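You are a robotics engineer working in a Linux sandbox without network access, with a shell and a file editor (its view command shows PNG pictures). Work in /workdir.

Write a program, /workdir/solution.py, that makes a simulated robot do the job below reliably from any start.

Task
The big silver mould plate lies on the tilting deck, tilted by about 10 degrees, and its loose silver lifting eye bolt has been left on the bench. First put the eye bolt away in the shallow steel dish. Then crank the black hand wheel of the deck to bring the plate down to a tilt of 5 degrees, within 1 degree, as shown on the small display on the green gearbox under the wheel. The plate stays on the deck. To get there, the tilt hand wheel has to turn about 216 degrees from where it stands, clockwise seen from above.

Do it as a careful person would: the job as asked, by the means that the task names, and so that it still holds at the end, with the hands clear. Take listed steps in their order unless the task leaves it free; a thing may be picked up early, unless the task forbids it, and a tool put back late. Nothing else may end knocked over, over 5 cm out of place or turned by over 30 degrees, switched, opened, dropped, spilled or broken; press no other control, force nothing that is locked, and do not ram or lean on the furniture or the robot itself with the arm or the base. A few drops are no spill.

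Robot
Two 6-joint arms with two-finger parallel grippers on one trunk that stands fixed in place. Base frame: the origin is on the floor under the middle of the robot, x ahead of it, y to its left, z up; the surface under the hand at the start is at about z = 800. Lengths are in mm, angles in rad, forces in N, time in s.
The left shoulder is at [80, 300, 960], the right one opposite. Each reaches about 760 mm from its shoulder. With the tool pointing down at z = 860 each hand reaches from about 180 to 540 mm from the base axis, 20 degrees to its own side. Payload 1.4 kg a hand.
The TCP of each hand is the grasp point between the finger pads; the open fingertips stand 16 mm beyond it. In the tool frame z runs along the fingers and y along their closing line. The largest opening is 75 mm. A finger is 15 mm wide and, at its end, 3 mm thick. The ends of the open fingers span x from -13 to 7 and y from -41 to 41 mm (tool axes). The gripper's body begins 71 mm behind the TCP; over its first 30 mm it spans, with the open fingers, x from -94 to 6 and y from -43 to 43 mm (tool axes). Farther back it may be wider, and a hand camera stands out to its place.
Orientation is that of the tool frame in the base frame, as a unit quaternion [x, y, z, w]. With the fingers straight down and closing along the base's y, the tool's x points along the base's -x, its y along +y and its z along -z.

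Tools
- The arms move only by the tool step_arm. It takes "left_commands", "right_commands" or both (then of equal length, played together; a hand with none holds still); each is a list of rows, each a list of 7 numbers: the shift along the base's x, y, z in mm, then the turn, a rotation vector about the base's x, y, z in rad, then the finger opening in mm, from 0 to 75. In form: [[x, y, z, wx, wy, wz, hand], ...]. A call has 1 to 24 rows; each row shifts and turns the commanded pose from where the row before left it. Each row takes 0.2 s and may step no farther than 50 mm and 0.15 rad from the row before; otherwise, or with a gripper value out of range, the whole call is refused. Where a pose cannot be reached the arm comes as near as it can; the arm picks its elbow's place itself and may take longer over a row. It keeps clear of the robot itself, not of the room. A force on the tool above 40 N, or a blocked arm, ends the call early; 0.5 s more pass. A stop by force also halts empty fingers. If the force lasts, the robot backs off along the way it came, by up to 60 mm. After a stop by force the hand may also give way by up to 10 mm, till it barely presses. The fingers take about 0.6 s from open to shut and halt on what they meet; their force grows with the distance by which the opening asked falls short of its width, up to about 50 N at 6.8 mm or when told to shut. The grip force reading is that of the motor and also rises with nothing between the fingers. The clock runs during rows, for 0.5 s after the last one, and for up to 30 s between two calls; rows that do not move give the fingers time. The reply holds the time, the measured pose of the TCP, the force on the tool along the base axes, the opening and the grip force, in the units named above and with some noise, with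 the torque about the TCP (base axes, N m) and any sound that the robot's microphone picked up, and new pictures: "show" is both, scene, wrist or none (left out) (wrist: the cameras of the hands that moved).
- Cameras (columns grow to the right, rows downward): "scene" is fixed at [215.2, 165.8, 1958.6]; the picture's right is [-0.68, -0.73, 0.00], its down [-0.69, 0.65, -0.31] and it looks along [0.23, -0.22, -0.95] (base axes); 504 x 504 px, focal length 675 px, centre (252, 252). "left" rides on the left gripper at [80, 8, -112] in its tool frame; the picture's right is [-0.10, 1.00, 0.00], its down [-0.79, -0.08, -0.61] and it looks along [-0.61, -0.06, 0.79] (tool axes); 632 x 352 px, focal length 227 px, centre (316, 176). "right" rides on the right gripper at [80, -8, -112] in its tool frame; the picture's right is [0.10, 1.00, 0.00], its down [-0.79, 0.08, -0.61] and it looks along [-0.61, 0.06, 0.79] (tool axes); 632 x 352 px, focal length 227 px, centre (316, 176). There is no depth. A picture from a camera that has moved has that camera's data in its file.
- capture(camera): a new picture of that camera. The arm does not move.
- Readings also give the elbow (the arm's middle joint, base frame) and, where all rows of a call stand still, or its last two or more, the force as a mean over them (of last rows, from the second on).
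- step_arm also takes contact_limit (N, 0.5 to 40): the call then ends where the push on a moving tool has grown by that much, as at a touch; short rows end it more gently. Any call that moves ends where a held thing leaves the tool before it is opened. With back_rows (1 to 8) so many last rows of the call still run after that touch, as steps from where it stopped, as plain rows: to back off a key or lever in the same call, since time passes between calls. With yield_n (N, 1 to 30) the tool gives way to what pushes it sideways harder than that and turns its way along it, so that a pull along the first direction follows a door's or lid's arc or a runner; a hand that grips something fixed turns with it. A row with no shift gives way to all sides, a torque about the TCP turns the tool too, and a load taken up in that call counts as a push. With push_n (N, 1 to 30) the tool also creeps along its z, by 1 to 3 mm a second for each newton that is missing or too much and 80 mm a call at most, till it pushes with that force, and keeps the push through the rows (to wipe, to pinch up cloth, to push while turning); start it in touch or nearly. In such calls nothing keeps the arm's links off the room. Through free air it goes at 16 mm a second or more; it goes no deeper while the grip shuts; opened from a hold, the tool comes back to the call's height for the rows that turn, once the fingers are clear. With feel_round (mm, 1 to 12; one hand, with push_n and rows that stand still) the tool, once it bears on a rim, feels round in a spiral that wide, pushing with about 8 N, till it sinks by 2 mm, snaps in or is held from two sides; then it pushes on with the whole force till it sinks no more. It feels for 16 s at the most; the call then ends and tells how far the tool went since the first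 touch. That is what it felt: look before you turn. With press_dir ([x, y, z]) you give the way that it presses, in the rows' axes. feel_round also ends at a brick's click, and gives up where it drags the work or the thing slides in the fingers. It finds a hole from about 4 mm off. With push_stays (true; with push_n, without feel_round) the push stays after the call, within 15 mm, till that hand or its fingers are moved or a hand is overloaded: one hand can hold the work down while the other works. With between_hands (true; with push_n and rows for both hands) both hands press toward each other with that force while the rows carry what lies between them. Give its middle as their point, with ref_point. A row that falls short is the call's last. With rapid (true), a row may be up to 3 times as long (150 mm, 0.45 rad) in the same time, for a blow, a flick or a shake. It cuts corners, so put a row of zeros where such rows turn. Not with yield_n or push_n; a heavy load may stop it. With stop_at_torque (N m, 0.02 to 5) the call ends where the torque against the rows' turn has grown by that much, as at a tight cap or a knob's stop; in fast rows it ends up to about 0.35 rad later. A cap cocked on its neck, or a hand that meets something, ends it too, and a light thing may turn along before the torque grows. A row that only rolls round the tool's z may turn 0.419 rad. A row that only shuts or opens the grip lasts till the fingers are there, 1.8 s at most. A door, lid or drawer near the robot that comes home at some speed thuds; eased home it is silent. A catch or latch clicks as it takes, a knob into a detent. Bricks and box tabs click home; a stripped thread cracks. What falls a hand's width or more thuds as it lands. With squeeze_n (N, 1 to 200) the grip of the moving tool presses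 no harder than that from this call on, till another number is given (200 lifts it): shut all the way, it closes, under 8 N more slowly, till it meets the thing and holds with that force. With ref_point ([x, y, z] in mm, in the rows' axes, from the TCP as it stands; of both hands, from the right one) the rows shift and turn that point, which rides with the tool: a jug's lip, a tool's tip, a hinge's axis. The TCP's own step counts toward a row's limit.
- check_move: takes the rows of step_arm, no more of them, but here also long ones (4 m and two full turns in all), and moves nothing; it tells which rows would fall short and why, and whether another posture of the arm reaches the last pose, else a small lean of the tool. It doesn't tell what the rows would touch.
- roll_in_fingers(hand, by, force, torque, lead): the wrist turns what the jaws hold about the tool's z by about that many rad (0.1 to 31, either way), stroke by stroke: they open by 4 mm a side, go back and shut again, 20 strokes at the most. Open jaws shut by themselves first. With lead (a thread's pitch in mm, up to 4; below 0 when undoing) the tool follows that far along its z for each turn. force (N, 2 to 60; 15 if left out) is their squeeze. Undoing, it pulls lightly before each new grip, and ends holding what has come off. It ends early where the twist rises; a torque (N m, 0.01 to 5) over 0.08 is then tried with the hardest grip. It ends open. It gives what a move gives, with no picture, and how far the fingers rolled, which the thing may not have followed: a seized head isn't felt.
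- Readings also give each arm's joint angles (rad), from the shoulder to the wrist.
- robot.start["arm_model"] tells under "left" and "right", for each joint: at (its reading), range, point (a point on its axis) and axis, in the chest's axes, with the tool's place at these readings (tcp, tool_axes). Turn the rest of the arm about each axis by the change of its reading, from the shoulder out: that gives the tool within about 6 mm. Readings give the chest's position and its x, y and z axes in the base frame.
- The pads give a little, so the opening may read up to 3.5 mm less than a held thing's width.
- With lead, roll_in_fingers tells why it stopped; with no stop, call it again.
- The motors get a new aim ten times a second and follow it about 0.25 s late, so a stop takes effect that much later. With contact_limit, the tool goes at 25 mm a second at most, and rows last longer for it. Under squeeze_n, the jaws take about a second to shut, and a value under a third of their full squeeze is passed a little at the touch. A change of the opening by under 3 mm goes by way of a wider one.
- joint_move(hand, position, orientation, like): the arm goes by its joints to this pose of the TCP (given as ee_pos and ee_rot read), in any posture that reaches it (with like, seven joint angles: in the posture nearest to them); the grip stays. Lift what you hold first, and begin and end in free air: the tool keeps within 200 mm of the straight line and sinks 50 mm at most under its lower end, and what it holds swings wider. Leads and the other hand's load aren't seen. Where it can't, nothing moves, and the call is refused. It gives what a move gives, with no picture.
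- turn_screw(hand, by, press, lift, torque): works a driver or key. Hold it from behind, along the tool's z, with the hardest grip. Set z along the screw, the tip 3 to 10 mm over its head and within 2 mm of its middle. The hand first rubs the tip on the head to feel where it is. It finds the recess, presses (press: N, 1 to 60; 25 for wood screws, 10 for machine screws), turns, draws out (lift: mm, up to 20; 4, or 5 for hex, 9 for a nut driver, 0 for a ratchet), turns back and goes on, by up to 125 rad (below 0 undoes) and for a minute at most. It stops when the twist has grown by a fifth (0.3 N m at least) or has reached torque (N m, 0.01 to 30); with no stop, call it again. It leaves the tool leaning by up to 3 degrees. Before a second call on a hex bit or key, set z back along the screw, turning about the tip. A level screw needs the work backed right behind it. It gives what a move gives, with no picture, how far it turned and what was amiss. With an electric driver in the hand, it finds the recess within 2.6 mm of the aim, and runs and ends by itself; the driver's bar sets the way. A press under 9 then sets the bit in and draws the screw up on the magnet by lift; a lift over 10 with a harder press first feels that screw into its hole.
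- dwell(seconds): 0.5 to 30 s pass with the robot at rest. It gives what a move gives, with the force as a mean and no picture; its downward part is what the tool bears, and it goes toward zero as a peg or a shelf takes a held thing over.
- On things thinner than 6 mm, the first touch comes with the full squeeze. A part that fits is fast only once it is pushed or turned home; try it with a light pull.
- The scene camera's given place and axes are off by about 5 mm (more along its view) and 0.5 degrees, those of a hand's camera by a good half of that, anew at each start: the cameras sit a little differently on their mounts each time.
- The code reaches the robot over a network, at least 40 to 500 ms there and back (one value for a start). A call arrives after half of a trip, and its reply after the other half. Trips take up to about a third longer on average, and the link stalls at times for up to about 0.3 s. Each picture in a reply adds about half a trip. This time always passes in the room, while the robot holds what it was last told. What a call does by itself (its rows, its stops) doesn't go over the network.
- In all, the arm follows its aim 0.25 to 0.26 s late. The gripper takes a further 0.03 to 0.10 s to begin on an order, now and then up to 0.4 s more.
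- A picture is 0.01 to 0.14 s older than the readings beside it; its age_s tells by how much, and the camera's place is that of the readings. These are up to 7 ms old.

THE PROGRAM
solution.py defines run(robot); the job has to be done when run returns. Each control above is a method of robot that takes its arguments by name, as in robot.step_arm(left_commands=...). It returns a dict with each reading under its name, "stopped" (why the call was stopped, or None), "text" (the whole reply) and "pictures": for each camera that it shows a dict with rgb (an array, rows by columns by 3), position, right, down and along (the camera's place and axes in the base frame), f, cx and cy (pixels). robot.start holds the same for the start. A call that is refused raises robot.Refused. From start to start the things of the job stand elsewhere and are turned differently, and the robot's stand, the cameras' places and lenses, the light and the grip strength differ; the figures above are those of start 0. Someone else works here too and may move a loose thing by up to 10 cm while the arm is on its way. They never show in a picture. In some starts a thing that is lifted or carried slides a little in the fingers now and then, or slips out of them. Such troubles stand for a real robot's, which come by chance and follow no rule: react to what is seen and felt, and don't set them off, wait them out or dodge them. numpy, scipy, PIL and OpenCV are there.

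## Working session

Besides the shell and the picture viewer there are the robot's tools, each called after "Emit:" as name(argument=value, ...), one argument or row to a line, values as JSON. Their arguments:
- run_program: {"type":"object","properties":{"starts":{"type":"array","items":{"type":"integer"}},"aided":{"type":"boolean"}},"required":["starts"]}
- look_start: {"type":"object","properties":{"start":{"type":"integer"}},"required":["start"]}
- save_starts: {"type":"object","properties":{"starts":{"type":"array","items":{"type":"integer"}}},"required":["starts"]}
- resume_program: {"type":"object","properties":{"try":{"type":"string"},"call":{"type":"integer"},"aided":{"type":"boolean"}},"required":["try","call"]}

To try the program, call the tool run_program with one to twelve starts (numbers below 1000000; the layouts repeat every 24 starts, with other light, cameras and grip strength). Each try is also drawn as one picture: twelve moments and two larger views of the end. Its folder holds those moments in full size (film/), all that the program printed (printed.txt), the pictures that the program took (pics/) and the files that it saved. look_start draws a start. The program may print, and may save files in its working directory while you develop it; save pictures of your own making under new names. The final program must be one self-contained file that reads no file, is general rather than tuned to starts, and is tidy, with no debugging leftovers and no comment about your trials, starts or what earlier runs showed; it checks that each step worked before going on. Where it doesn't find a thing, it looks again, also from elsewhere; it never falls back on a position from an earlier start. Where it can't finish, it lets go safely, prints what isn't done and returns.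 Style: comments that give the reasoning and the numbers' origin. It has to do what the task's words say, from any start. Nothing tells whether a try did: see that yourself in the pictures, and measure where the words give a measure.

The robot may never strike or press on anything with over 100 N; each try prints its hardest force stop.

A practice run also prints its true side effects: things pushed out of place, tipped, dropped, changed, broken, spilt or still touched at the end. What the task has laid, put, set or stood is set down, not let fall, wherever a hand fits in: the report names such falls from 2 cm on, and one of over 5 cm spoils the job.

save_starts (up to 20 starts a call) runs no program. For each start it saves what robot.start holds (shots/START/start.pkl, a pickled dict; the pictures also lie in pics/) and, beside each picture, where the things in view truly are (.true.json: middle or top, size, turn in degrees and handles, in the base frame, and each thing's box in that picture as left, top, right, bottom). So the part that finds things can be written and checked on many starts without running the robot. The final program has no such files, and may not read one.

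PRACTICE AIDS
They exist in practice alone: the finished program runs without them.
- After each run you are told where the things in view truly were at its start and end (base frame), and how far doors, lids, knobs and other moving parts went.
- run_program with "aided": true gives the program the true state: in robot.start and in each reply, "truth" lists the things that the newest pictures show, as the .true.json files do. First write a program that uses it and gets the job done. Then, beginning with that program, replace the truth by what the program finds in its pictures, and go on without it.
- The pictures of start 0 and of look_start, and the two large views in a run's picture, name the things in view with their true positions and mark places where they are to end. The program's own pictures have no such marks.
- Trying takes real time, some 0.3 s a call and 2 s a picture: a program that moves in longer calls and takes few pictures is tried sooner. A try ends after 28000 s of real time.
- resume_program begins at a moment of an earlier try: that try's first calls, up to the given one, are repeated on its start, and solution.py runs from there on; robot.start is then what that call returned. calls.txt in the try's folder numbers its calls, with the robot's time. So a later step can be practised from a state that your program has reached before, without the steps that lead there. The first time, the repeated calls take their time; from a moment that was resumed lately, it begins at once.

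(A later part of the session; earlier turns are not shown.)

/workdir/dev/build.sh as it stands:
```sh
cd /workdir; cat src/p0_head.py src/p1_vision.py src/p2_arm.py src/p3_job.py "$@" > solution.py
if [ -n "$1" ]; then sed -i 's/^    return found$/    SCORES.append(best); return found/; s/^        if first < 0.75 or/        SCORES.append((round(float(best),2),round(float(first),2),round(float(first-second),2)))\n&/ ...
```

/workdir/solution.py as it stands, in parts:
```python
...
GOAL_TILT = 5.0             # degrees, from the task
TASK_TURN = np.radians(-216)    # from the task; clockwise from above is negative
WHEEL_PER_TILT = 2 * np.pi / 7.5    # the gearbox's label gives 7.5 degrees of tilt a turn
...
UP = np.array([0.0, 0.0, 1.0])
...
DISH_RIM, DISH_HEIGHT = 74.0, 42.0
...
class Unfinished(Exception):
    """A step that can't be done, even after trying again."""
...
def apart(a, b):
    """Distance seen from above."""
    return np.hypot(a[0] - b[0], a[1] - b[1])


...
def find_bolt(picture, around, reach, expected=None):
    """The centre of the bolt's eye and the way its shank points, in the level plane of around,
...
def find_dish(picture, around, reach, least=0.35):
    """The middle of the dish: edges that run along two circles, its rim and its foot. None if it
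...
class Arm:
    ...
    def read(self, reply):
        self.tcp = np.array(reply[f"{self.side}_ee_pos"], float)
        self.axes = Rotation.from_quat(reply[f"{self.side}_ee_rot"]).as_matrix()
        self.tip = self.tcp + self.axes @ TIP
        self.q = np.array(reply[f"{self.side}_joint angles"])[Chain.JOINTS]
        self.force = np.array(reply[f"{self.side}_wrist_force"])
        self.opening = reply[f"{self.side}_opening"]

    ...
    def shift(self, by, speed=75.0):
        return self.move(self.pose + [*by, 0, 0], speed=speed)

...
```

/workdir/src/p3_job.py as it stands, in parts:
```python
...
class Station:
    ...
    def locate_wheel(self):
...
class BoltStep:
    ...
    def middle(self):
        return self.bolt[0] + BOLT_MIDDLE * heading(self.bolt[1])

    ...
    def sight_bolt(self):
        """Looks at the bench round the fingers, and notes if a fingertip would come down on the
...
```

```bash
cd /workdir && sed -n 1,420p src/p3_job.py
```

```text
# ------------------------------------------------------------------------------ looking around

class Station:
    """The robot at the bench: both arms and what is known of the room."""

    def __init__(self, robot):
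        self.robot = robot
        self.arms = self.left, self.right = Arm(robot, "left"), Arm(robot, "right")
        self.room = Room()

    def scene(self):
        return self.robot.capture(camera="scene")["pictures"]["scene"]

    def park(self, arm, swing=0.0):
        """Draws a hand in toward its shoulder, clear of the work and of the scene camera's view."""
        yaw = (0.3 + swing) * (1 if arm is self.left else -1)
        rest = stance(at_height(arm.chain.points[0] + 240 * heading(yaw), 130), yaw, 0.0)
        for _ in range(3):
            if np.allclose(arm.pose, rest) or self.room.travel(arm, rest):
                return
        raise Unfinished(f"the {arm.side} hand can't be drawn back")

    def views(self, spots, pitch=0.2):
        """Pictures for a search, each with the middle of the bench that it shows: from the scene
        camera, again with the arms elsewhere, then from the right hand held over each spot."""
        for swing in (0.0, 0.5):
            for arm in self.arms:
                self.park(arm, swing)
            yield self.scene(), at_height((480, -130), 0), 400
        for spot in spots:
            pose = stance(spot, self.right.outward(spot), pitch)
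            if self.room.risk(self.right, [pose], 75) < 20 and self.room.travel(self.right, pose):
                yield self.right.look(), at_height(spot + 40 * heading(pose[3]), 0), 220

    def locate_wheel(self):
        # Held higher than the handle, the hand is safe before anything has been found. The wrist
        # only gets that high with the fingers swung forward.
        spots = [at_height(spot, HANDLE_HEIGHT + 60) for spot in ((440, -30), (440, -150), (360, 0))]
        for picture, _, _ in self.views(spots, pitch=0.65):
            seen = find_wheel(picture)
            if seen:
                self.room.wheel, self.room.crank_angle = seen[0], bearing(seen[1] - seen[0])
                return
        raise Unfinished("the hand wheel is nowhere to be seen")


# -------------------------------------------------------------------------------- the eye bolt

class BoltStep:
    """Puts the eye bolt into the dish, with the right hand: the deck fills the bench on the left."""

    LOOK, HOVER = 60.0, 22.0    # fingertips over the bench at the first and last look from above
    CARRY = DISH_HEIGHT + 13    # clear of the rim, yet with little way to fall
    OPENING = 36.0              # 14 mm to spare on each side of the shank
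    RELEASE = 24.0              # frees the shank without sweeping into the dish's wall
    SHANK = 5.0, 10.0           # openings that mean the 8 mm shank is between the soft pads

    def __init__(self, station):
        self.station, self.room, self.arm = station, station.room, station.right
        self.bolt = None            # its eye and the way its shank points, as last seen or laid
        self.bench = BENCH_Z + 6    # by the readings, which miss the arm's sag; a touch corrects it
        self.crowded = False        # the hand's camera has seen the dish in a finger's way
        self.dish_places = []       # where the dish stood each time before it was drawn aside

    def run(self):
        for attempts_left in reversed(range(12)):
            self.locate()
            # Lying in the dish, its middle can't get 50 mm off centre; outside, it is 70 at least.
            if apart(self.middle(), self.room.dish) < 60:
                return self.put_dish_back()
            if not attempts_left:
                raise Unfinished("the eye bolt could not be picked up and carried")
            try:
                # At the height of the dish's rim a finger flares by 18 mm.
                if (self.crowded or self.finger_room() < 22) and len(self.dish_places) < 3:
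                    self.make_room()
                elif self.pick():
                    self.place()
            finally:
                self.let_go()

    def middle(self):
        return self.bolt[0] + BOLT_MIDDLE * heading(self.bolt[1])

    def grip_spot(self, yaw):
        """Where the fingertips go. Swung forward, they reach lowest with their rear corners, so they
        stand a third of their width ahead of the place to be gripped."""
        return self.bolt[0] + BOLT_GRIP * heading(self.bolt[1]) + 5 * heading(yaw)

    def finger_room(self):
        """How far outside the dish's rim the nearer fingertip would come down beside the shank."""
        eye, along = self.bolt
        return min(apart(eye + BOLT_GRIP * heading(along) + self.OPENING / 2 * heading(along + side),
                         self.room.dish) for side in (-np.pi / 2, np.pi / 2)) - DISH_RIM

    def holds(self):
        return self.SHANK[0] < self.arm.opening < self.SHANK[1]

    def locate(self):
        """Finds dish and bolt afresh: either may have been moved."""
        spots = [at_height(self.room.wheel[:2] + offset, 110) for offset in
                 ((-130, -240), (-270, -130), (-230, 0), (-40, -340), (-270, -330))]
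        if self.room.dish is not None:
            spots.insert(0, at_height(self.room.dish, 110))
        dish = bolt = None
        for picture, around, reach in self.station.views(spots):
            dish = find_dish(picture, around, reach) if dish is None else dish
            bolt = bolt or find_bolt(picture, around + 5 * UP, reach, self.bolt)
            if bolt and dish is not None:
                self.bolt, self.room.dish = bolt, dish
                return
        raise Unfinished(f"the {'dish' if bolt else 'eye bolt'} is nowhere to be seen")

    def dish_below(self):
        """The dish, seen from over it. Only a part is in view, so a fainter sight is enough. That
        part is mostly its far side, which seems the farther the flatter the camera looks at it."""
        dish = find_dish(self.arm.look(), np.r_[self.room.dish[:2], self.bench], 130, least=0.27)
        yaw, pitch = self.arm.pose[3:]
        return None if dish is None else dish - 30 * pitch * heading(yaw)

    def plan_placing(self, pitch, ahead=0.0, yaw_now=None):
        """Cost and stance that lay a bolt in the dish whose middle is that far ahead of the
        fingertips. Tipping the bolt costs most, then missing the centre, then turning the hand."""
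        arm, dish = self.arm, self.room.dish
        outward, away = arm.outward(dish), heading(bearing(dish - self.room.wheel))
        yaw_now = outward if yaw_now is None else yaw_now
        options = [(50 * abs(tip) + 0.5 * aside + 4 * abs(outward + swing - yaw_now) + 3 * abs(swing),
                    outward + swing, tip, aside)
                   for swing in (0, -0.4, 0.4, -0.8, 0.8, 1.2)
                   for tip in (0, 0.15, 0.3, -0.15) for aside in (0, 10)]
        best, choice = np.inf, None
        for cost, yaw, tip, aside in sorted(options):
            if cost >= best:
                break
            spot = at_height(dish + aside * away - ahead * heading(yaw), DISH_FLOOR_HEIGHT)
            pose = stance(spot, yaw, pitch + tip)
            cost += self.room.risk(arm, [pose, raised(pose, 50)], self.RELEASE)
            if cost < best:
                best, choice = cost, pose
        return best, choice

    def plan_grasp(self):
        """A stance astride the shank, at a pitch that also suits the dish; None if there is none.
        The jaws turn a bolt straight that lies askew by 0.3 rad."""
        arm, along = self.arm, self.bolt[1]
        outward = arm.outward(self.middle())
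        best, choice = np.inf, None
        for pitch in (0.35, 0.2, 0.5, 0.05, 0.63):
            later = self.plan_placing(pitch)[0] + 15 * abs(pitch - 0.3)
            for flip, skew in itertools.product((0, np.pi), (0, -0.3, 0.3)):
                swing = wrap(along + flip + skew - outward)
                cost = later + 2 * abs(swing) + 25 * abs(skew)
                if cost < best and abs(swing) < 2.1:
                    pose = stance(at_height(self.grip_spot(outward + swing), 0), outward + swing, pitch)
                    approach = [withdrawn(pose, self.LOOK), pose]
                    cost += self.room.risk(arm, approach, self.OPENING)
                    if cost < best and arm.reaches(*approach):
                        best, choice = cost, pose
        return choice

    def make_room(self):
        """The dish stands too near the bolt for a finger to get in between: it has to go aside."""
        self.dish_places.append(self.room.dish)
        self.crowded = False
        away = bearing(self.room.dish - self.grip_spot(self.bolt[1]))
        self.draw_dish(away, max(45 - self.finger_room(), 25))

    def put_dish_back(self):
        """A dish that was drawn aside goes back, to half of the 5 cm that it may be out of place."""
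        for attempts_left in reversed(range(4)):
            back = self.dish_places[0] - self.room.dish if self.dish_places else np.zeros(3)
            if np.linalg.norm(back) < 25:
                break
            if not attempts_left:
                print(f"The dish stays {np.linalg.norm(back):.0f} mm from where it stood.")
                break
            self.draw_dish(bearing(back), np.linalg.norm(back) - 5)
            self.let_go()
            self.locate()
        self.dish_places.clear()

    def draw_dish(self, direction, by):
        """Dips the shut fingers into the dish and draws it along by its wall, as nearly in that
        direction as the fixed parts and the bench's edge allow."""
        arm, room = self.arm, self.room
        pose = self.plan_placing(0.35)[1]
        arm.grip = 0
        if pose is None or not room.travel(arm, raised(pose, self.LOOK - DISH_FLOOR_HEIGHT + 6)):
            return
        dish = self.dish_below()
        if dish is None or apart(dish, room.dish) > 50:
            return
        dipped = np.r_[dish[:2], self.bench + (DISH_FLOOR_HEIGHT + DISH_HEIGHT) / 2]
        for way in map(heading, direction + np.array([0, 0.5, -0.5, 1.0, -1.0, 1.4, -1.4])):
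            goal = room.dish + by * way
            end = dipped + (DISH_RIM - 14 + by) * way       # less the wall and half a finger
            if (goal[0] > min(room.dish[0], room.wheel[0] - BENCH_FRONT + DISH_FLOOR / 2)
                    and room.distance(np.array([goal]), False, False)[0] > DISH_RIM
                    and room.clearance(arm, [stance(end, *pose[3:])], 0, dish=False)[0] > 5):
                for target in (np.r_[dish[:2], arm.tip[2]], dipped, end, dipped + by * way):
                    if not (arm.shift(target - arm.tip, speed=50) and arm.settle(target, 4)):
                        break
                return

    def sight_bolt(self):
        """Looks at the bench round the fingers, and notes if a fingertip would come down on the
        dish. False if the bolt isn't seen."""
        picture, around = self.arm.look(), np.r_[self.arm.tip[:2], self.bench]
        seen = find_bolt(picture, around + 5 * UP, 160, self.bolt)
        dish = find_dish(picture, around, 170)
        if seen:
            self.bolt = seen
        if dish is not None:
            self.room.dish = dish
        self.crowded = dish is not None and self.finger_room() < 10
        return seen is not None

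    def pick(self):
        """Closes in and looks by turns, since bolt or dish may be moved meanwhile, till the fingertips
        stand on the bench astride the shank; then shuts them. True if the bolt is held."""
        arm = self.arm
        arm.grip = self.OPENING
        plan, planned_along, height = None, 0.0, self.LOOK
        for step in range(14):
            turned = wrap(self.bolt[1] - planned_along)
            if plan is None or apart(self.grip_spot(plan[3]), plan) > 30 or abs(turned) > 0.3:
                plan, planned_along, height = self.plan_grasp(), self.bolt[1], self.LOOK
                if plan is None and step == 0:
                    raise Unfinished("the eye bolt lies where the hand can't get at it")
                arrived = (plan is not None and arm.rise_to(self.bench + height)
                           and self.room.travel(arm, withdrawn(plan, self.bench - BENCH_Z + height)))
            else:
                arrived = self.close_in(plan[3] + turned, plan[4], height)
            if not arrived:
                return False
            seen = self.sight_bolt()
            if not seen and height > 0:     # from farther off, more of the bench is in view
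                height = self.LOOK
                farther = backed(withdrawn(arm.pose, self.bench + height + 30 - arm.tip[2]), 20)
                arm.move(farther, speed=75)
                if not self.sight_bolt():
                    return False
            if self.crowded and len(self.dish_places) < 3:
                return False
            miss = rotation(-self.bolt[1] * UP) @ (self.grip_spot(arm.pose[3]) - arm.tip)
            # On the bench the fingers may hide the bolt: then shutting them will tell.
            if height == 0 and (not seen or (abs(miss[0]) < 9 and abs(miss[1]) < 8)):
                arm.set_grip(0)
                return self.holds() and abs(arm.tip[2] - self.bench) < 6
            height = self.HOVER if height == self.LOOK or apart(miss, (0, 0)) > 18 else 0
        return False

    def close_in(self, yaw, pitch, height):
        """To that height over the grip spot; at 0, down to a touch. The hand moves sideways no
        lower than 12 mm, where the fingertips pass over the bolt."""
        arm = self.arm
        target = np.r_[self.grip_spot(yaw)[:2], self.bench + max(height, 12)]
        if not (arm.rise_to(self.bench + 18)
                and arm.move(stance(arm.pose[:3] + target - arm.tip, yaw, pitch), speed=75)
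                and arm.settle(target)):
            return False
        if height > 0:
            return True
        if not arm.touch_down(BENCH_Z - 20) or arm.tip[2] > BENCH_Z + 25:
            return False
        self.bench = arm.tip[2]
        return True

    def lift(self):
        """Up to carrying height. Where there is room it slants away from the robot, so that a bolt
        that slips falls on the bench and not over its front edge."""
        arm, here = self.arm, self.arm.read_stance()
        for inward in (40, 20, 0):
            rise = np.array([inward, 0, self.CARRY])
            if inward == 0 or (apart(self.middle() + 0.8 * rise, self.room.dish) > DISH_RIM + 50
                               and self.room.risk(arm, [here + [*rise, 0, 0]], arm.opening) < 10):
                return arm.shift(rise) and self.holds()

    def carry(self, goal):
        """To the goal's height and over to it in short legs, each of which makes up for what the arm
        has sagged or risen. False if the bolt is lost or something is in the way."""
        arm = self.arm
        above = np.r_[arm.tip[:2], goal[2]]
        if not (arm.settle(above, 4) and self.holds()):
            return False
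        corners = self.room.route(arm, goal)
        if corners is None:
            return False
        for first, last in zip([arm.read_stance(), *corners], corners):
            for leg in between(first, last, 70, 0.4):
                if not (arm.move(raised(leg, arm.pose[2] - arm.tip[2]), speed=120) and self.holds()):
                    return False
        return arm.settle(goal[:3], 4) and self.holds()

    def place(self):
        """Carries the bolt over the dish, makes sure that the dish is still there, and lowers the
        bolt till it rests on the floor."""
        arm = self.arm
        yaw, pitch = arm.pose[3:]
        ahead = (self.middle() - arm.tip) @ heading(yaw)
        flip = np.pi * (np.cos(self.bolt[1] - yaw) < 0)
        if not self.lift():
            return
        lifted = stance(np.r_[arm.tip[:2], self.bench + self.CARRY], yaw, pitch)
        seen_from_above, rim_touches = False, 0
        for _ in range(9):
            # The bolt lies along the line of sight, where the dish's place is least sure.
            plan = self.plan_placing(pitch, ahead + (0, 18, -18)[rim_touches % 3], arm.pose[3])[1]
            if plan is None:
                break
            tipped = plan[4] - pitch        # one end of the bolt then hangs lower
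            plan[2] = lifted[2] + BOLT_LENGTH / 2 * abs(tipped) - ahead * tipped
            if not self.carry(plan):
                return
            dish = self.dish_below()
            if dish is None and not seen_from_above:
                # Back to where it came from, so that the scene camera has a free view.
                if not self.carry(lifted):
                    return
                dish = find_dish(self.station.scene(), self.room.dish, 150)
                if dish is None:
                    return
                self.room.dish, seen_from_above = dish, True
            elif dish is not None and apart(dish, self.room.dish) > 8:
                self.room.dish = dish
            elif not (arm.touch_down(self.bench - 20) and self.holds()):
                return
            elif arm.tip[2] - self.bench < (DISH_FLOOR_HEIGHT + DISH_HEIGHT) / 2:   # not on the rim
                along = arm.pose[3] + flip
                self.bolt = arm.tip + ahead * heading(arm.pose[3]) - BOLT_MIDDLE * heading(along), along
                arm.set_grip(self.RELEASE)
                return
            else:
                seen_from_above, rim_touches = False, rim_touches + 1
                arm.rise_to(plan[2] + 10)
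        self.carry(lifted)      # over free bench, where it can be set down

    def let_go(self):
        """Opens the hand, but only once what it still holds rests on something, and lifts it."""
        arm = self.arm
        if arm.grip == 0:
            if arm.opening > 2:
                arm.touch_down(BENCH_Z - 20)
            arm.set_grip(self.RELEASE)
        arm.rise_to(self.bench + self.LOOK + 15)


# ----------------------------------------------------------------------------------- the wheel

class WheelStep:
    """Cranks the deck down to the goal tilt, clockwise only. The handle doesn't spin freely on its
    pin, so the hand that grips it has to turn with the wheel; that takes several strokes, with a new
    grip for each."""

    PUSH = 8.0                  # given ahead of the 13 N that the wheel takes, so the arm lags little
    HARD_PUSH = 14.0            # once the wheel has stayed behind; more than that would be forcing it
    GRIP_BELOW = 22.0           # the handle is thickest that far below its top
    THICKNESS = 14.0, 28.0      # openings that mean the 22 mm handle is between the pads
    BACK_OFF = 60.0             # takes the open fingers well clear of the handle

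    def __init__(self, station):
        self.station, self.room = station, station.room
        self.push = self.PUSH
        self.failed = []            # arm and first stance of the strokes that turned too little

    def run(self):
        reckoned = GOAL_TILT - TASK_TURN / WHEEL_PER_TILT
        for corrections_left in reversed(range(4)):
            shown = self.read_tilt(reckoned)
            tilt = reckoned if shown is None else shown
            if tilt <= GOAL_TILT + 0.5 or not corrections_left:     # half of what is allowed
                break
            reckoned = tilt + self.crank((GOAL_TILT - tilt) * WHEEL_PER_TILT) / WHEEL_PER_TILT
        if abs(tilt - GOAL_TILT) >= 1:
            raise Unfinished(f"the deck stands at {tilt:.1f} degrees")
        if shown is None:
            print(f"The display can't be read; by the wheel's turn the tilt is {tilt:.1f} degrees.")
        else:
            print(f"The display shows {shown:.1f} degrees.")

    def read_tilt(self, expected):
        """What the display shows to the left hand's camera, or None. A reading that isn't close to
        the expected one has to come from two places alike, and even then be plausible."""
        arm, readings = self.station.left, []
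        self.station.park(self.station.right)
        display = at_height(self.room.wheel[:2] + DISPLAY_OFFSET, DISPLAY_HEIGHT)
        for offset, yaw in (((-55, 10, 68), -0.2), ((-75, -15, 75), 0.0), ((-50, 30, 55), -0.4)):
            if self.room.travel(arm, stance(display + offset, yaw, 0.7)):
                reading = read_display(arm.look(), display)
                if reading is not None and abs(reading - expected) < (3 if reading in readings else 0.6):
                    return reading
                readings.append(reading)
        return None

    def crank(self, turn):
        """Turns the wheel by that (negative) angle, to within 0.15 rad or 0.2 degrees of tilt, as far
        as the handle can be reached and moved. Returns how far it has gone."""
        done, busy = 0.0, self.station.left
        while done - turn > 0.15 and len(self.failed) < 6:
            choice = self.plan_stroke(turn - done, busy)
            if choice is None:
                break
            arm, plan, span = choice
            if arm is not busy:
                self.station.park(busy)
                busy = arm
            try:
                top = self.take_handle(arm, plan)
                felt = 0.0 if top is None else self.stroke(arm, span, top)
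            finally:
                self.let_go(arm)
            moved = self.measure_turn(arm, felt)
            done += moved
            if moved / span < 0.5:
                self.failed.append((arm, plan))
                if top is not None:
                    self.push = self.HARD_PUSH
        return done
```

```bash
cd /workdir && sed -n 420,540p src/p3_job.py; cat src/p1_vision.py
```

```text
        return done

    def holding(self, turn, yaw, pitch):
        """The stance that has the handle, after that turn, 5 mm deeper than the pads' middle."""
        fingers = np.sin(pitch) * heading(yaw) - np.cos(pitch) * UP
        return stance(self.room.handle(turn) - self.GRIP_BELOW * UP + (TIP[2] + 5) * fingers, yaw, pitch)

    def plan_stroke(self, turn, busy):
        """Arm, first stance and angle of the next stroke: as long and as clear of the deck as can
        be, with the wrist turned by 0.8 rad at most, and unlike those that have failed. None if
        the handle is out of reach."""
        room = self.room
        steps = np.linspace(0, turn, int(abs(turn) / 0.15) + 2)[1:]
        best, choice = np.inf, None
        for arm, pitch, swing in itertools.product(self.station.arms, (0.96, 1.12, 1.27),
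                                                   np.arange(-0.75, 0.8, 0.15)):
            first = self.holding(0, arm.outward(room.handle()) + swing, pitch)
            risk = room.risk(arm, [backed(first, by) for by in (0, 55, 110)], 75, handle=False)
            tried = sum(other is arm and abs(pose[3] - first[3]) < 0.25 for other, pose in self.failed)
            for step in steps:
                pose = self.holding(step, first[3] + step, pitch)
                if risk - 25 >= best or abs(pose[3] - arm.outward(pose[:3])) > 0.8:
                    break
                risk = max(risk, room.risk(arm, [pose, backed(pose, self.BACK_OFF)], 75, handle=False))
                cost = (risk - 12 * abs(step) - 4 * (step == turn) + abs(swing + step / 2)
                        + 3 * (arm is not busy) + 12 * tried)
                if cost < best and (abs(step) > 0.45 or step == turn):
                    best, choice = cost, (arm, first, step)
        return choice

    def take_handle(self, arm, plan):
        """Closes in on the handle in two steps, with a look before each, and grips it. Returns its
        top as the arm's readings place it, or None if it isn't held."""
        top = self.room.handle()
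        hold = plan[:3] - top
        arm.grip = 75.0
        if not self.room.travel(arm, backed(plan, 110)):
            return None
        for gap in (55, 0):
            top = find_handle(arm.look(), top)
            if top is None:
                return None
            target = top + hold - gap * heading(plan[3])
            if not (arm.shift(target - arm.tip) and arm.settle(target, 4)):
                return None
        arm.set_grip(0)
        return top if self.THICKNESS[0] < arm.opening < self.THICKNESS[1] else None

    def stroke(self, arm, turn, top):
        """Swings the hand about the wheel's axis as if it were a part of the wheel, and returns how
        far the handle has come round by the arm's readings."""
        angle = self.room.crank_angle
        tcp, axes, q = arm.tcp, arm.axes, arm.q
        held = axes.T @ (top - self.GRIP_BELOW * UP - tcp) * [1, 0, 1]      # the jaws centre it
        centre = tcp + axes @ held - CRANK_RADIUS * heading(angle)
        steps = np.linspace(0, turn, int(abs(turn) / 0.08) + 2)            # 24 mm/s at the handle
        poses = []
        for step, share in [(0, 0.5), *((step, 1) for step in steps), (turn, 0.5), (turn, 0)]:
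            turned = rotation(step * UP)
            q = arm.chain.inverse(centre + turned @ (tcp - centre), turned @ axes, q)
            if q is None:
                break
            poses.append(arm.chain.pressing(q, share * self.push * heading(angle + step - np.pi / 2)))
        arm.follow(poses)
        arm.pose = arm.read_stance()
        arm.follow([tool_pose(arm.pose)])       # unloaded, the hand won't jump as it opens
        return turn + wrap(bearing(arm.tcp + arm.axes @ held - centre) - angle - turn)

    def let_go(self, arm):
        if arm.grip == 0:
            arm.set_grip(75.0)
        if apart(arm.tip, self.room.wheel) < CRANK_RADIUS + 40 and arm.tip[2] > BENCH_Z + WHEEL_HEIGHT:
            arm.move(backed(arm.pose, self.BACK_OFF), speed=100)

    def measure_turn(self, arm, felt):
        """How far the wheel has really turned; the scene camera tells it to a few degrees. Unless it
        sees the handle about where the arm felt it, it looks again with the arm drawn back."""
        room = self.room
        before = room.crank_angle
        room.crank_angle += felt
        for swing in (None, 0.0, 0.5):
            if swing is not None:
                self.station.park(arm, swing)
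            seen = find_wheel(self.station.scene())
            if seen and apart(seen[0], room.wheel) < 15:
                surprise = wrap(bearing(seen[1] - seen[0]) - room.crank_angle)
                if abs(surprise) < 0.4 or swing is not None:
                    room.crank_angle += surprise
                    break
        return room.crank_angle - before


def run(robot):
    station = Station(robot)
    bolt, wheel = BoltStep(station), WheelStep(station)
    to_do = ["put the eye bolt into the dish", "crank the deck to 5 degrees"]
    try:
        station.locate_wheel()
        bolt.run()
        print("The eye bolt lies in the dish.")
        to_do.pop(0)
        wheel.run()
        to_do = ["make sure that the eye bolt is still in the dish"]
        bolt.run()
    except (Unfinished, robot.Refused) as trouble:
        print(f"Not done: {', then '.join(to_do)}; {trouble}.")
        for arm in station.arms:
            try:
                station.park(arm)
            except (Unfinished, robot.Refused):
                print(f"The {arm.side} hand stays where it is, open.")

# -------------------------------------------------------------------------------------- seeing

def shade(picture):
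    """Log brightness: in it, contrasts are the same in dim and in bright light."""
    return np.log(picture["rgb"].astype(np.float32).mean(axis=2) + 10)


def sample(picture, image, points):
    """The image's values at a grid of points in the room, and which of them are in view."""
    ray = points - picture["position"]
    scale = picture["f"] / np.maximum(ray @ picture["along"], 1.0)
    u = (picture["cx"] - 0.5 + scale * (ray @ picture["right"])).clip(-9, 2000).astype(np.float32)
    v = (picture["cy"] - 0.5 + scale * (ray @ picture["down"])).clip(-9, 2000).astype(np.float32)
    seen = (u >= 0) & (v >= 0) & (u <= image.shape[1] - 1) & (v <= image.shape[0] - 1)
    return cv2.remap(image, u, v, cv2.INTER_LINEAR, borderMode=cv2.BORDER_REPLICATE), seen


def square(half, step):
    """The two coordinates of a square grid round zero."""
    ticks = np.arange(-int(half / step), int(half / step) + 1) * step
    return np.meshgrid(ticks, ticks)


def level_grid(middle, half, step):
    x, y = square(half, step)
    return np.dstack([x, y, 0 * x]) + middle


def blur(image, sigma):
    return cv2.GaussianBlur(image, (0, 0), sigma)


def bump(x, width):
    return np.exp(-(x / width) ** 2)


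def peak(score):
    return np.unravel_index(np.argmax(score), score.shape)


def correlate(image, kernel):
    return cv2.filter2D(image.astype(np.float32), -1, kernel.astype(np.float32),
                        borderType=cv2.BORDER_CONSTANT)


def match(image, pattern, inside, noise):
    """Normalised correlation with a pattern; contrast under the noise level counts for little."""
    weight = inside / inside.sum()
    pattern = pattern - (weight * pattern).sum()
    pattern = pattern / np.sqrt((weight * pattern ** 2).sum())
    variance = correlate(image ** 2, weight) - correlate(image, weight) ** 2
    return correlate(image, weight * pattern) / np.sqrt(np.maximum(variance, 0) + noise ** 2)


def find_wheel(picture):
    """The wheel's axis and the top of its handle, from above: a black disc with a bright nut in
    its middle, and a bright screw one crank radius from that. None if they aren't seen."""
    image = shade(picture)
    points = level_grid(at_height((550, 0), HUB_HEIGHT), 400, 2.0)
    view, seen = sample(picture, image, points - (HUB_HEIGHT - WHEEL_HEIGHT) * UP)
    radius = np.hypot(*square(90, 2.0))
    light = np.clip(view - np.percentile(view[seen], 75), -1.0, -0.3)
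    disc = match(light, radius > WHEEL_RADIUS, (radius > 16) & (radius < 88), 0.05)
    nut = match(sample(picture, image, points)[0], radius < 7, radius < 40, 0.05)
    score = np.minimum(cv2.dilate(disc, np.ones((7, 7))), nut) * seen
    if score.max() < 0.5:
        return None

    def spots(middle, height, half, size):
        near = level_grid(at_height(middle, height), half, 0.5)
        r = np.hypot(*square(12, 0.5))
        return near, match(sample(picture, image, near)[0], bump(r, size), r < 1.8 * size, 0.1)

    near, score = spots(points[peak(score)], HUB_HEIGHT, 30, 6.5)
    hub = near[peak(score)]
    near, score = spots(hub, HANDLE_HEIGHT, 100, 5.0)
    score *= bump(np.linalg.norm((near - hub)[..., :2], axis=2) - CRANK_RADIUS, 12)
    return (hub, near[peak(score)]) if score.max() > 0.35 else None


def wire(distance, width):
    """Shade across round steel of that width: a highlight between two dark flanks."""
    return bump(distance, 0.27 * width) - 0.7 * bump(abs(distance) - 0.52 * width, 0.23 * width)


def find_bolt(picture, around, reach, expected=None):
    """The centre of the bolt's eye and the way its shank points, in the level plane of around,
    or None. A fainter sight is enough where it agrees with the expected one."""
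    points = level_grid(around, reach + 70, 1.0)
    view, seen = sample(picture, shade(picture), points)
    ridges = np.clip(blur(view, 1.0) - blur(view, 3.0), -0.2, 0.2) * seen
    radius = np.hypot(*square(22, 1.0))
    eyes = match(ridges, wire(radius - EYE_RADIUS, 8), radius < 22, 0.02)
    eyes *= (eyes == cv2.dilate(eyes, np.ones((9, 9)))) & (np.hypot(*square(reach + 70, 1.0)) < reach)

    along, across = (grid.ravel() for grid in np.meshgrid(np.arange(20, 64, 2), np.arange(-10, 11)))
    profiles = np.array([wire(across, 6), wire(across, 8)]).T       # sharp and soft pictures
    profiles = (profiles - profiles.mean(axis=0)) / profiles.std(axis=0) / len(across)
    yaws = np.radians(np.arange(0.0, 360.0, 2))

    def strips(row, column, farther):
        spots = column + 1j * row + np.outer(np.exp(1j * yaws), along + farther + 1j * across)
        return cv2.remap(ridges, np.float32(spots.real), np.float32(spots.imag), cv2.INTER_LINEAR)

    best, found = 0.52, None
    for index in np.argsort(-eyes, axis=None)[:15]:
        place = np.unravel_index(index, eyes.shape)
        # A line that goes on beyond the shank's end is an edge of something else.
        near, beyond = strips(*place, 0), strips(*place, 56)
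        shanks = (near @ profiles - 0.5 * np.maximum(beyond @ profiles, 0)).max(axis=1)
        score = np.sqrt(np.maximum(eyes[place] * shanks / np.hypot(near.std(axis=1), 0.02), 0))
        if expected and apart(points[place], expected[0]) < 50:
            score += 0.14 * (abs(wrap(yaws - expected[1])) < 0.35)
        if score.max() > best:
            best, found = score.max(), (points[place], yaws[score.argmax()])
    return found


def find_dish(picture, around, reach, least=0.35):
    """The middle of the dish: edges that run along two circles, its rim and its foot. None if it
    isn't seen."""
    image, step = shade(picture), 1.5
    x, y = square(95, step)
    close = picture["position"][2] < BENCH_Z + 500      # an error in height then changes its size
    best, found = least, None
    for rise in range(-24, 17, 8) if close else (0,):
        score = 0
        for size, height in ((DISH_RIM, DISH_HEIGHT), (DISH_FLOOR, 3)):
            points = level_grid(around + (rise + height) * UP, reach + 95, step)
            view, seen = sample(picture, image, points)
            gy, gx = np.gradient(blur(view, 0.8) - blur(view, 2.5), step)
            edges = (gx + 1j * gy) ** 2         # squared: light to dark counts as dark to light
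            edges = edges / (abs(edges) + 0.008 ** 2) * seen
            ring = bump(np.hypot(x, y) - size, 3.0)
            ring = ring / ring.sum() * np.exp(2j * np.arctan2(y, x))
            score = score + (correlate(edges.real, ring.real) + correlate(edges.imag, ring.imag)) / 2
        # The hand wheel is as round and as large, but black inside.
        inside = np.hypot(x, y) < DISH_FLOOR
        light = correlate(view > np.percentile(view[seen], 75) - 1.0, inside / inside.sum())
        score = score * (light > 0.3) * (np.hypot(*square(reach + 95, step)) < reach)
        if score.max() > best:
            best, found = score.max(), at_height(points[peak(score)], 0)
    return found


def find_handle(picture, top):
    """The top of the crank handle, seen from the side near where it is expected: a black club
    against the room. Its size in the picture gives its distance."""
    ray = top - picture["position"]
    sideways = heading(bearing(ray) + np.pi / 2)
    across, up = square(85, 0.7)
    points = top - 25 * UP + across[..., None] * sideways + up[..., None] * UP
    view, _ = sample(picture, shade(picture), points)
    view = np.clip(view - np.percentile(view, 60), -1.5, -0.3)
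    near = (abs(across) < 40) & (abs(up) < 35)
    u, v = square(48, 0.7)
    best, found = 0.6, None
    for size, lean in itertools.product(1.025 ** np.arange(-8, 9), np.radians((-7, -3.5, 0, 3.5, 7))):
        x = (u * np.cos(lean) - v * np.sin(lean)) / size
        below = 25 - (u * np.sin(lean) + v * np.cos(lean)) / size
        outside = np.maximum(abs(x) - np.interp(below, (0, 9, 22, 62), (7, 10.3, 11, 6.3)), -below)
        score = match(view, np.clip(outside, -0.7, 0.7), (outside < 6) & (below < 54), 0.05) * near
        if score.max() > best:
            best = score.max()
            seen = points[peak(score)] + 25 * size * UP
            found = picture["position"] + (seen - picture["position"]) / size
    return found


# The display's digits from 0 to 9, each 10 by 12 cells of 2 mm.
DIGITS = (
    "..+####+.....+##+.....+#####....######.......###...+#######...+#####..+########...+#####....+####+..",
    "..##++##+...####+....+##++##+..+##++##+.....+###...+##+++++...###+##+..########..+##++##+..+##+###+.",
    ".+#+..+#+..+#+##+....##+..+##..##+..+##.....####...##+.......+##..+++.......+#+..##+..+##..##+..+##.",
    ".##+..+##..+..##+.........+##.......+##....##+##...##+.......##+...........+##...##+..+##..##...+##.",
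    ".##+..+##.....##+.........##+......+##....+#+.##...######+...##.+#++.......##+...+##..##+..##...+##.",
    ".##...+##.....##+........###.....+###.....#+..##...#######+..#######+.....+##.....+####+...##+..###.",
    ".##...+##.....##+.......###.......####...##...##...+++..+##..###..###.....##+....+##++##+..+#######.",
    ".##...+##.....##+.....+##+..........+##.+#+..+##+.......+##..##+..+##....+##.....##...+##...+##++##.",
    ".##+..+#+.....##+....+##+......++...+##.#########+......+##..##+..+##....##+....+##...+##.......+##.",
    ".##+..##+.....##+....###......+##+..+##.+++++###+.+##+..###..##+..+##....##.....+##+..+##..+#+..##+.",
    ".+######...########.+########..#######+......+##...#######+..+######+...+##......###++##+..#######..",
    "..+###+....########.+########..+#####+.......+##...+#####+....+####+....+##......+#####+...+#####+..",
)


def read_display(picture, middle):
    """The tilt in degrees that the display near middle shows, or None if it can't be made out."""
    image = picture["rgb"].mean(axis=2).astype(np.float32) / 255
    cells = np.array([["#+.".index(cell) / 2 for cell in row] for row in DIGITS], np.float32)
    glyphs = np.hsplit(blur(cv2.resize(cells, None, fx=2, fy=2), 0.5), 10)

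    # A pale window, 75 by 30 in a black frame, that reads "d.d" and a degree sign.
    x, y = square(42, 1.0)
    window = ((abs(x) < 37.5) & (abs(y) < 15)) * (1 - bump(np.hypot(x + 7, y - 9.5), 3)
                                                  - bump(np.hypot(x - 24.5, y + 7) - 4, 1.3))
    columns = (10, 39)
    for column in columns:
        window[30:54, column:column + 20] *= np.mean(glyphs, axis=0)

    x, y = square(90, 1.0)
    best, face = 0.6, None
    for size, lean in itertools.product(1.04 ** np.arange(-5, 6), np.radians(np.arange(-12, 9, 3))):
        turned = size * rotation([lean, 0, 0])
        points = middle - x[..., None] * turned[:, 1] - y[..., None] * turned[:, 2]
        view = sample(picture, image, points)[0]
        score = match(view, window[23:62], np.ones((39, 85)), 0.01)[42:-42, 42:-42]
        if score.max() > best:
            row, column = peak(score)
            best, face = score.max(), view[row + 27:row + 57, column:column + 85]
    if face is None:
        return None
    tenths = 0
    for column in columns:
        scores = [cv2.matchTemplate(face[:, column - 3:column + 23], glyph, cv2.TM_CCOEFF_NORMED).max()
                  for glyph in glyphs]
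        second, first = np.sort(scores)[-2:]
        if first < 0.75 or first - second < 0.03:
            return None
        tenths = 10 * tenths + int(np.argmax(scores))
    return tenths / 10
```

```bash
cd /workdir && cat dev/x1.py dev/wrap.py dev/bias.py dev/sum.py; ls runs | tail -30
```

```text
# staged test: drag the dish against the bolt, then do the bolt step
def run(robot):
    st=Station(robot); b=BoltStep(st); st.locate_wheel(); b.locate(); arm=st.right
    def T(n): return [t for t in robot.capture(camera='scene')['truth'] if t['name']==n]
    eye,along=b.bolt; g=eye+BOLT_GRIP*heading(along); d=st.room.dish
    side=heading(along+np.pi/2); side=side*np.sign(side@(d-g))
    want=at_height(g+80*side,0)
    pose=b.plan_placing(0.35)[1]; arm.grip=0
    st.room.travel(arm,raised(pose,52)); seen=b.dish_below(); want=want+seen-d
    way=heading(bearing(want-seen)); start=np.r_[seen[:2],834]
    for target in (np.r_[seen[:2],arm.tip[2]],start,np.r_[want[:2],834]+60*way,np.r_[want[:2],834]+30*way):
        arm.shift(target-arm.tip,speed=50); arm.settle(target,3)
    b.let_go(); st.park(arm)
    print('staged',[(t['name'][-4:],t['centre'],t['yaw'],t['tilt']) for t in T('eye bolt')+T('steel parts dish')])
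    try: b.run()
    except Unfinished as e: print('UNFINISHED',e)
    print('ended ',[(t['name'][-4:],t['centre'],t['yaw'],t['tilt']) for t in T('eye bolt')+T('steel parts dish')])

# ---- practice only: trace, and keep every reply that has a picture
import pickle as _pk, sys as _sys
np.set_printoptions(precision=1,suppress=True,linewidth=170)
SCORES=[]; _T={'clock':0,'truth':None}; TRACE=open('trace.txt','w')
def _p(*a): print(f"{_T['clock']:6.1f}",*a,file=TRACE,flush=True)
def _f(x):
    if isinstance(x,(tuple,list)): return '('+' '.join(map(_f,x))+')'
    if isinstance(x,Arm): return x.side
    if isinstance(x,(float,np.floating)): return f'{x:.2f}'
    return str(x)
def _true(n,k):
    t=[t for t in _T['truth'] or [] if t['name']==n]
    return _f([t[0].get(x) for x in k]) if t else ''
def _trace(name,tn,keys):
    g=globals()[name]
    def f(p,*a,**k):
        SCORES.clear(); r=g(p,*a,**k)
        _p('   ',name,'scene' if p['position'][2]>1500 else 'hand',_f(r),'score',_f(SCORES),'true',_true(tn,keys)); return r
    globals()[name]=f
_trace('find_bolt','eye bolt',('centre','yaw')); _trace('find_dish','steel parts dish',('centre',)); _trace('find_wheel','tilt hand wheel',('now',))
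_trace('find_handle','',()); _trace('read_display','tilt hand wheel',('now',))
def _meth(c,name,extra=lambda s,a:''):
    g=getattr(c,name)
    def f(s,*a,**k):
        r=g(s,*a,**k); _p(name,_f(r),extra(s,a)); return r
    setattr(c,name,f)
_meth(BoltStep,'plan_grasp'); _meth(BoltStep,'pick',lambda s,a:_f([s.arm.opening,s.arm.tip])); _meth(BoltStep,'carry',lambda s,a:_f([a[0],s.arm.tip,s.arm.opening]))
_meth(Arm,'touch_down',lambda s,a:_f([s.tip,s.force])); _meth(WheelStep,'plan_stroke'); _meth(WheelStep,'take_handle',lambda s,a:_f(a[0].opening))
_meth(WheelStep,'stroke',lambda s,a:_f([a[1],s.push,a[0].force])); _meth(WheelStep,'measure_turn')
_run=run
def run(robot):
    log=[('start',robot.start,{})]; steps=[]
    class W:
        def __getattr__(s,k): return getattr(robot,k)
        def step_arm(s,**k):
            r=robot.step_arm(**k); _T['clock']=r['clock']; side=list(k)[0][:-9]
            f=_sys._getframe(1); names=[]
            while f: names.append(f.f_code.co_name); f=f.f_back
            steps.append((r['clock'],side,names[:6],r[side+'_ee_pos'],r[side+'_ee_rot'],r[side+'_wrist_force'],r[side+'_opening'],r['stopped']))
            if 'out of reach' in r['text']: _p('SHORT',side,names[1:5],[l for l in r['text'].splitlines() if 'out of reach' in l])
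            if r['stopped']: _p('STOP',side,r['stopped'],names[1:5],r[side+'_ee_pos'],r[side+'_wrist_force'])
            return r
        def capture(s,**k):
            r=robot.capture(**k); f=_sys._getframe(2); _T['truth']=r.get('truth'); _T['clock']=r.get('clock',_T['clock'])
            log.append((f.f_code.co_name,r,{a:b for a,b in f.f_locals.items() if isinstance(b,(int,float,np.ndarray))})); return r
    try: _run(W())
    finally: _pk.dump(log,open('log.pkl','wb')); _pk.dump(steps,open('steps.pkl','wb'))
_meth(BoltStep,'draw_dish',lambda s,a:_f([a,s.arm.tip])); _meth(BoltStep,'lift',lambda s,a:_f([s.arm.tip,s.arm.opening]))
import glob,re,sys,numpy as np
R=[]
for d in sorted(sum((glob.glob(a) for a in sys.argv[1:]),[])):
    try: L=open(d+'/trace.txt').read().splitlines()
    except: continue
    num=lambda l:list(map(float,re.findall(r'-?\d+\.\d*',l)))
    for i,l in enumerate(L):
        if 'touch_down True' in l and i>2 and 'find_dish hand' in L[i-1] and 'carry True' in L[i-2]:
            c=num(L[i-2])[1:6]; t=num(l)[1:4]; fd=num(L[i-1]); nx=[x for x in L[i+1:i+4] if 'scene' in x]
            if len(nx)<2 or 'true ((' not in nx[1]: print(d,'no release',c,t); continue
            D=num(nx[0].split('true')[1]); B=num(nx[1].split('true')[1])
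            h=np.array([np.cos(c[3]),np.sin(c[3])]); n=np.array([-h[1],h[0]]); e=np.array(B[:2])-D[:2]; dr=np.array(t[:2])-c[:2]
            R.append((c[4],e@h,e@n,dr@h,dr@n)); print(f'{d[5:]:12s} pitch {c[4]:.1f} yaw {c[3]:4.1f} fwd {e@h:5.1f} side {e@n:5.1f} drift {dr@h:5.1f} {dr@n:5.1f} z {t[2]:.0f} score {fd[4]:.2f} eye_ahead {np.cos(np.radians(B[3])-c[3])<0}')
R=np.array(R); print(R.mean(0),R.std(0),np.polyfit(R[:,0],R[:,1],1))
import sys,glob,re
for d in sorted(glob.glob(sys.argv[1])):
    L=open(d+'/trace.txt').read().splitlines()
    def sc(k): return [float(re.search(r'score \(([\d.]+)',l).group(1)) for l in L if k in l]
    def mn(k): s=sc(k); return f'{min(s):.2f}/{len(s)}' if s else '-'
    st=[re.search(r'stroke (\S+) \((\S+)',l).groups() for l in L if ' stroke ' in l]
    print(d[5:],'bolt scene',mn('find_bolt scene'),'hand',mn('find_bolt hand'),'dish scene',mn('find_dish scene'),'hand',mn('find_dish hand'),'handle',mn('find_handle'),'touch',sum('touch_down' in l for l in L),
      'strokes',''.join(l.split('(')[1][0] for l in L if 'plan_stroke' in l),[l.split()[-1] for l in L if 'measure_turn' in l],'read',[l.split()[3] for l in L if 'read_display' in l])
    for l in L:
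        if 'STOP' in l or ' None' in l or ' False' in l: print('      ',l[:200])
029_start21
029_start4
029_start6
030_start10
030_start12
030_start15
030_start16
030_start17
030_start18
030_start19
030_start20
030_start21
030_start4
030_start5
030_start6
031_start15
032_start15
033_start15
034_start11
034_start14
034_start15
034_start16
034_start17
034_start18
034_start2
034_start20
034_start3
034_start6
034_start7
034_start8
```

```bash
cd /workdir && tail -25 runs/034_start15/trace.txt | cut -c1-260; echo; tail -12 runs/034_start3/trace.txt | cut -c1-260; echo; tail -30 runs/034_start16/trace.txt | cut -c1-220; echo; grep -n "draw_dish\|STOP\|SHORT" runs/034_start8/trace.txt | cut -c1-260
```

```text
   3.3     find_wheel scene ([ 543.5   16.  1028. ] [ 548.5  -42.5 1087. ]) score () true (455.70)
   3.3     find_dish scene [ 489. -160.  800.] score (0.62) true ((490.00 -159.00 821.00))
   3.3     find_bolt scene ([241. -68. 805.] 6.00) score (0.76) true ((265.00 -78.00 804.00) -17.00)
   7.4     find_dish hand [ 457.5 -226.   800. ] score (0.35) true ((434.00 -213.00 821.00))
  17.6 SHORT right ['move', 'shift', 'run', 'run'] ["right hand out of reach, approached as far as the arm can: row 21 (row 21: the arm would meet the robot's body; short by 7.0 mm and 0.0 rad)"]
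  18.4 SHORT right ['move', 'shift', 'settle', 'run'] ["right hand out of reach, approached as far as the arm can: row 1 (row 1: the arm would meet the robot's body; short by 13.0 mm and 0.0 rad)"]
  19.2 SHORT right ['move', 'shift', 'run', 'run'] ["right hand out of reach, approached as far as the arm can: row 1 (row 1: the arm would meet the robot's body; short by 10.0 mm and 0.0 rad)"]
  19.9 SHORT right ['move', 'shift', 'settle', 'run'] ["right hand out of reach, approached as far as the arm can: row 1 (row 1: the arm would meet the robot's body; short by 12.0 mm and 0.0 rad)"]
  22.1 SHORT right ['move', 'shift', 'rise_to', 'let_go'] ["right hand out of reach, approached as far as the arm can: row 1 (row 1: the arm would meet the robot's body; short by 10.0 mm and 0.0 rad)"]
  22.8 SHORT right ['move', 'travel', 'park', 'run'] ["right hand out of reach, approached as far as the arm can: row 1 (row 1: the arm would meet the robot's body; short by 25.0 mm and 0.105 rad)"]
  23.6 SHORT right ['move', 'travel', 'park', 'run'] ["right hand out of reach, approached as far as the arm can: row 1 (row 1: the arm would meet the robot's body; short by 25.0 mm and 0.105 rad)"]
  24.4 SHORT right ['move', 'travel', 'park', 'run'] ["right hand out of reach, approached as far as the arm can: row 1 (row 1: the arm would meet the robot's body; short by 26.0 mm and 0.105 rad)"]

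   3.8     find_wheel scene ([ 537.   112.5 1028. ] [ 542.    53.5 1087. ]) score () true (455.70)
   3.8     find_dish scene [ 568.5 -133.   800. ] score (0.58) true ((573.00 -127.00 821.00))
   3.8     find_bolt scene ([287.   0. 805.] 2.55) score (0.85) true ((273.00 19.00 804.00) 146.00)
   9.5     find_dish hand [ 567. -124.  800.] score (0.55) true ((573.00 -127.00 821.00))
  44.8     find_dish scene [318.  53. 800.] score (0.67) true ((324.00 57.00 821.00))
  44.8     find_bolt scene None score (0.52) true ((273.00 19.00 804.00) 146.00)
  51.3     find_bolt scene None score (0.52) true ((273.00 19.00 804.00) 146.00)
  55.9     find_bolt hand ([295.8  19.3 805. ] 2.44) score (0.70) true ((273.00 19.00 804.00) 146.00)

 151.8 plan_grasp [294.8 -70.3 800.    2.    0.2] 
 158.3     find_bolt hand None score (0.52) true ((301.00 -89.00 804.00) 113.00)
 158.3     find_dish hand None score (0.35) true ((369.00 -158.00 821.00))
 160.7     find_bolt hand None score (0.52) true ((301.00 -89.00 804.00) 113.00)
 160.7     find_dish hand None score (0.35) true ((369.00 -158.00 821.00))
 160.7 pick False (36.00 [ 304.9 -104.   891.2])
 166.3     find_dish scene [ 369.  -161.5  800. ] score (0.62) true ((369.00 -158.00 821.00))
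 166.3     find_bolt scene ([ 312. -113.  805.] 1.95) score (0.67) true ((301.00 -89.00 804.00) 113.00)
 166.3 plan_grasp [294.8 -70.3 800.    2.    0.2] 
 172.7     find_bolt hand None score (0.52) true ((301.00 -89.00 804.00) 113.00)
 172.7     find_dish hand None score (0.35) true ((369.00 -158.00 821.00))
 175.1     find_bolt hand None score (0.52) true ((301.00 -89.00 804.00) 113.00)
 175.1     find_dish hand None score (0.35) true ((369.00 -158.00 821.00))
 175.1 pick False (36.00 [ 307.1 -104.1  889.8])
 180.7     find_dish scene [ 369.  -161.5  800. ] score (0.62) true ((369.00 -158.00 821.00))
 180.7     find_bolt scene ([ 312. -113.  805.] 1.95) score (0.67) true ((301.00 -89.00 804.00) 113.00)
 180.7 plan_grasp [294.8 -70.3 800.    2.    0.2] 
 187.1     find_bolt hand ([ 311.  -113.3  811. ] 1.92) score (0.54) true ((301.00 -89.00 804.00) 113.00)
 187.1     find_dish hand None score (0.35) true ((369.00 -158.00 821.00))
 192.5     find_bolt hand None score (0.52) true ((301.00 -89.00 804.00) 113.00)
 192.5     find_dish hand None score (0.35) true ((369.00 -158.00 821.00))
 195.5     find_bolt hand ([ 311.9 -114.2  811. ] 1.92) score (0.55) true ((301.00 -89.00 804.00) 113.00)
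 195.5     find_dish hand None score (0.35) true ((369.00 -158.00 821.00))
 199.5     find_bolt hand None score (0.52) true ((301.00 -89.00 804.00) 113.00)
 199.5     find_dish hand None score (0.35) true ((369.00 -158.00 821.00))
 202.3     find_bolt hand None score (0.52) true ((301.00 -89.00 804.00) 113.00)
 202.3     find_dish hand None score (0.35) true ((369.00 -158.00 821.00))
 202.3 pick False (36.00 [ 305.3 -105.   886. ])
 207.9     find_dish scene [ 369.  -161.5  800. ] score (0.63) true ((369.00 -158.00 821.00))
 207.9     find_bolt scene ([ 312. -113.  805.] 1.95) score (0.67) true ((301.00 -89.00 804.00) 113.00)

8:  51.3 draw_dish None ((-0.15 45.00) [438.5 -54.5 834.7])
12:  74.4 draw_dish None ((-0.54 25) [453.2 -70.8 833.2])
45: 175.0 draw_dish None ((1.88 48.60) [401.9 -33.  834.3])
49: 201.1 draw_dish None ((0.79 31.06) [419.9 -19.9 834.3])
```

```bash
cd /workdir && python3 - <<'E'
p='src/p3_job.py'; s=open(p).read()
def rep(a,b):
    global s
    assert s.count(a)==1,(s.count(a),a); s=s.replace(a,b)
rep("""                return
        raise Unfinished(f"the {arm.side} hand can't be drawn back")""",
"""                return
            if arm.tip[0] < 300:        # this near, the robot's own trunk may bar the way
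                arm.shift([40, 0, 20])
        raise Unfinished(f"the {arm.side} hand can't be drawn back")""")
rep("""            # Lying in the dish, its middle can't get 50 mm off centre; outside, it is 70 at least.
            if apart(self.middle(), self.room.dish) < 60:""",
"""            # In the dish, its middle gets 45 mm off centre at most; outside, it is 65 at least.
            if apart(self.middle(), self.room.dish) < 50:""")
rep("""            dish = find_dish(picture, around, reach) if dish is None else dish
            bolt = bolt or find_bolt(picture, around + 5 * UP, reach, self.bolt)
""","""            # The newest sights count: taken from one picture, they share its camera's error.
            seen = find_dish(picture, around, reach)
            dish = dish if seen is None else seen
            bolt = find_bolt(picture, around + 5 * UP, reach, self.bolt) or bolt
""")
rep("""                if not self.sight_bolt():
                    return False
""","""                if not self.sight_bolt():
                    # The dish hides what lies within its own height of its rim.
                    self.crowded = apart(self.bolt[0], self.room.dish) < DISH_RIM + DISH_HEIGHT
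                    return False
""")
rep("0, dish=False)[0] > 5):","0, dish=False)[0] > 20):")
rep("""        reckoned = GOAL_TILT - TASK_TURN / WHEEL_PER_TILT
""","""        self.station.locate_wheel()
        reckoned = GOAL_TILT - TASK_TURN / WHEEL_PER_TILT
""")
open(p,'w').write(s)
E
sh dev/build.sh dev/x1.py dev/wrap.py && python3 -c "import ast;ast.parse(open('solution.py').read())"
```

```text
(no output)
```

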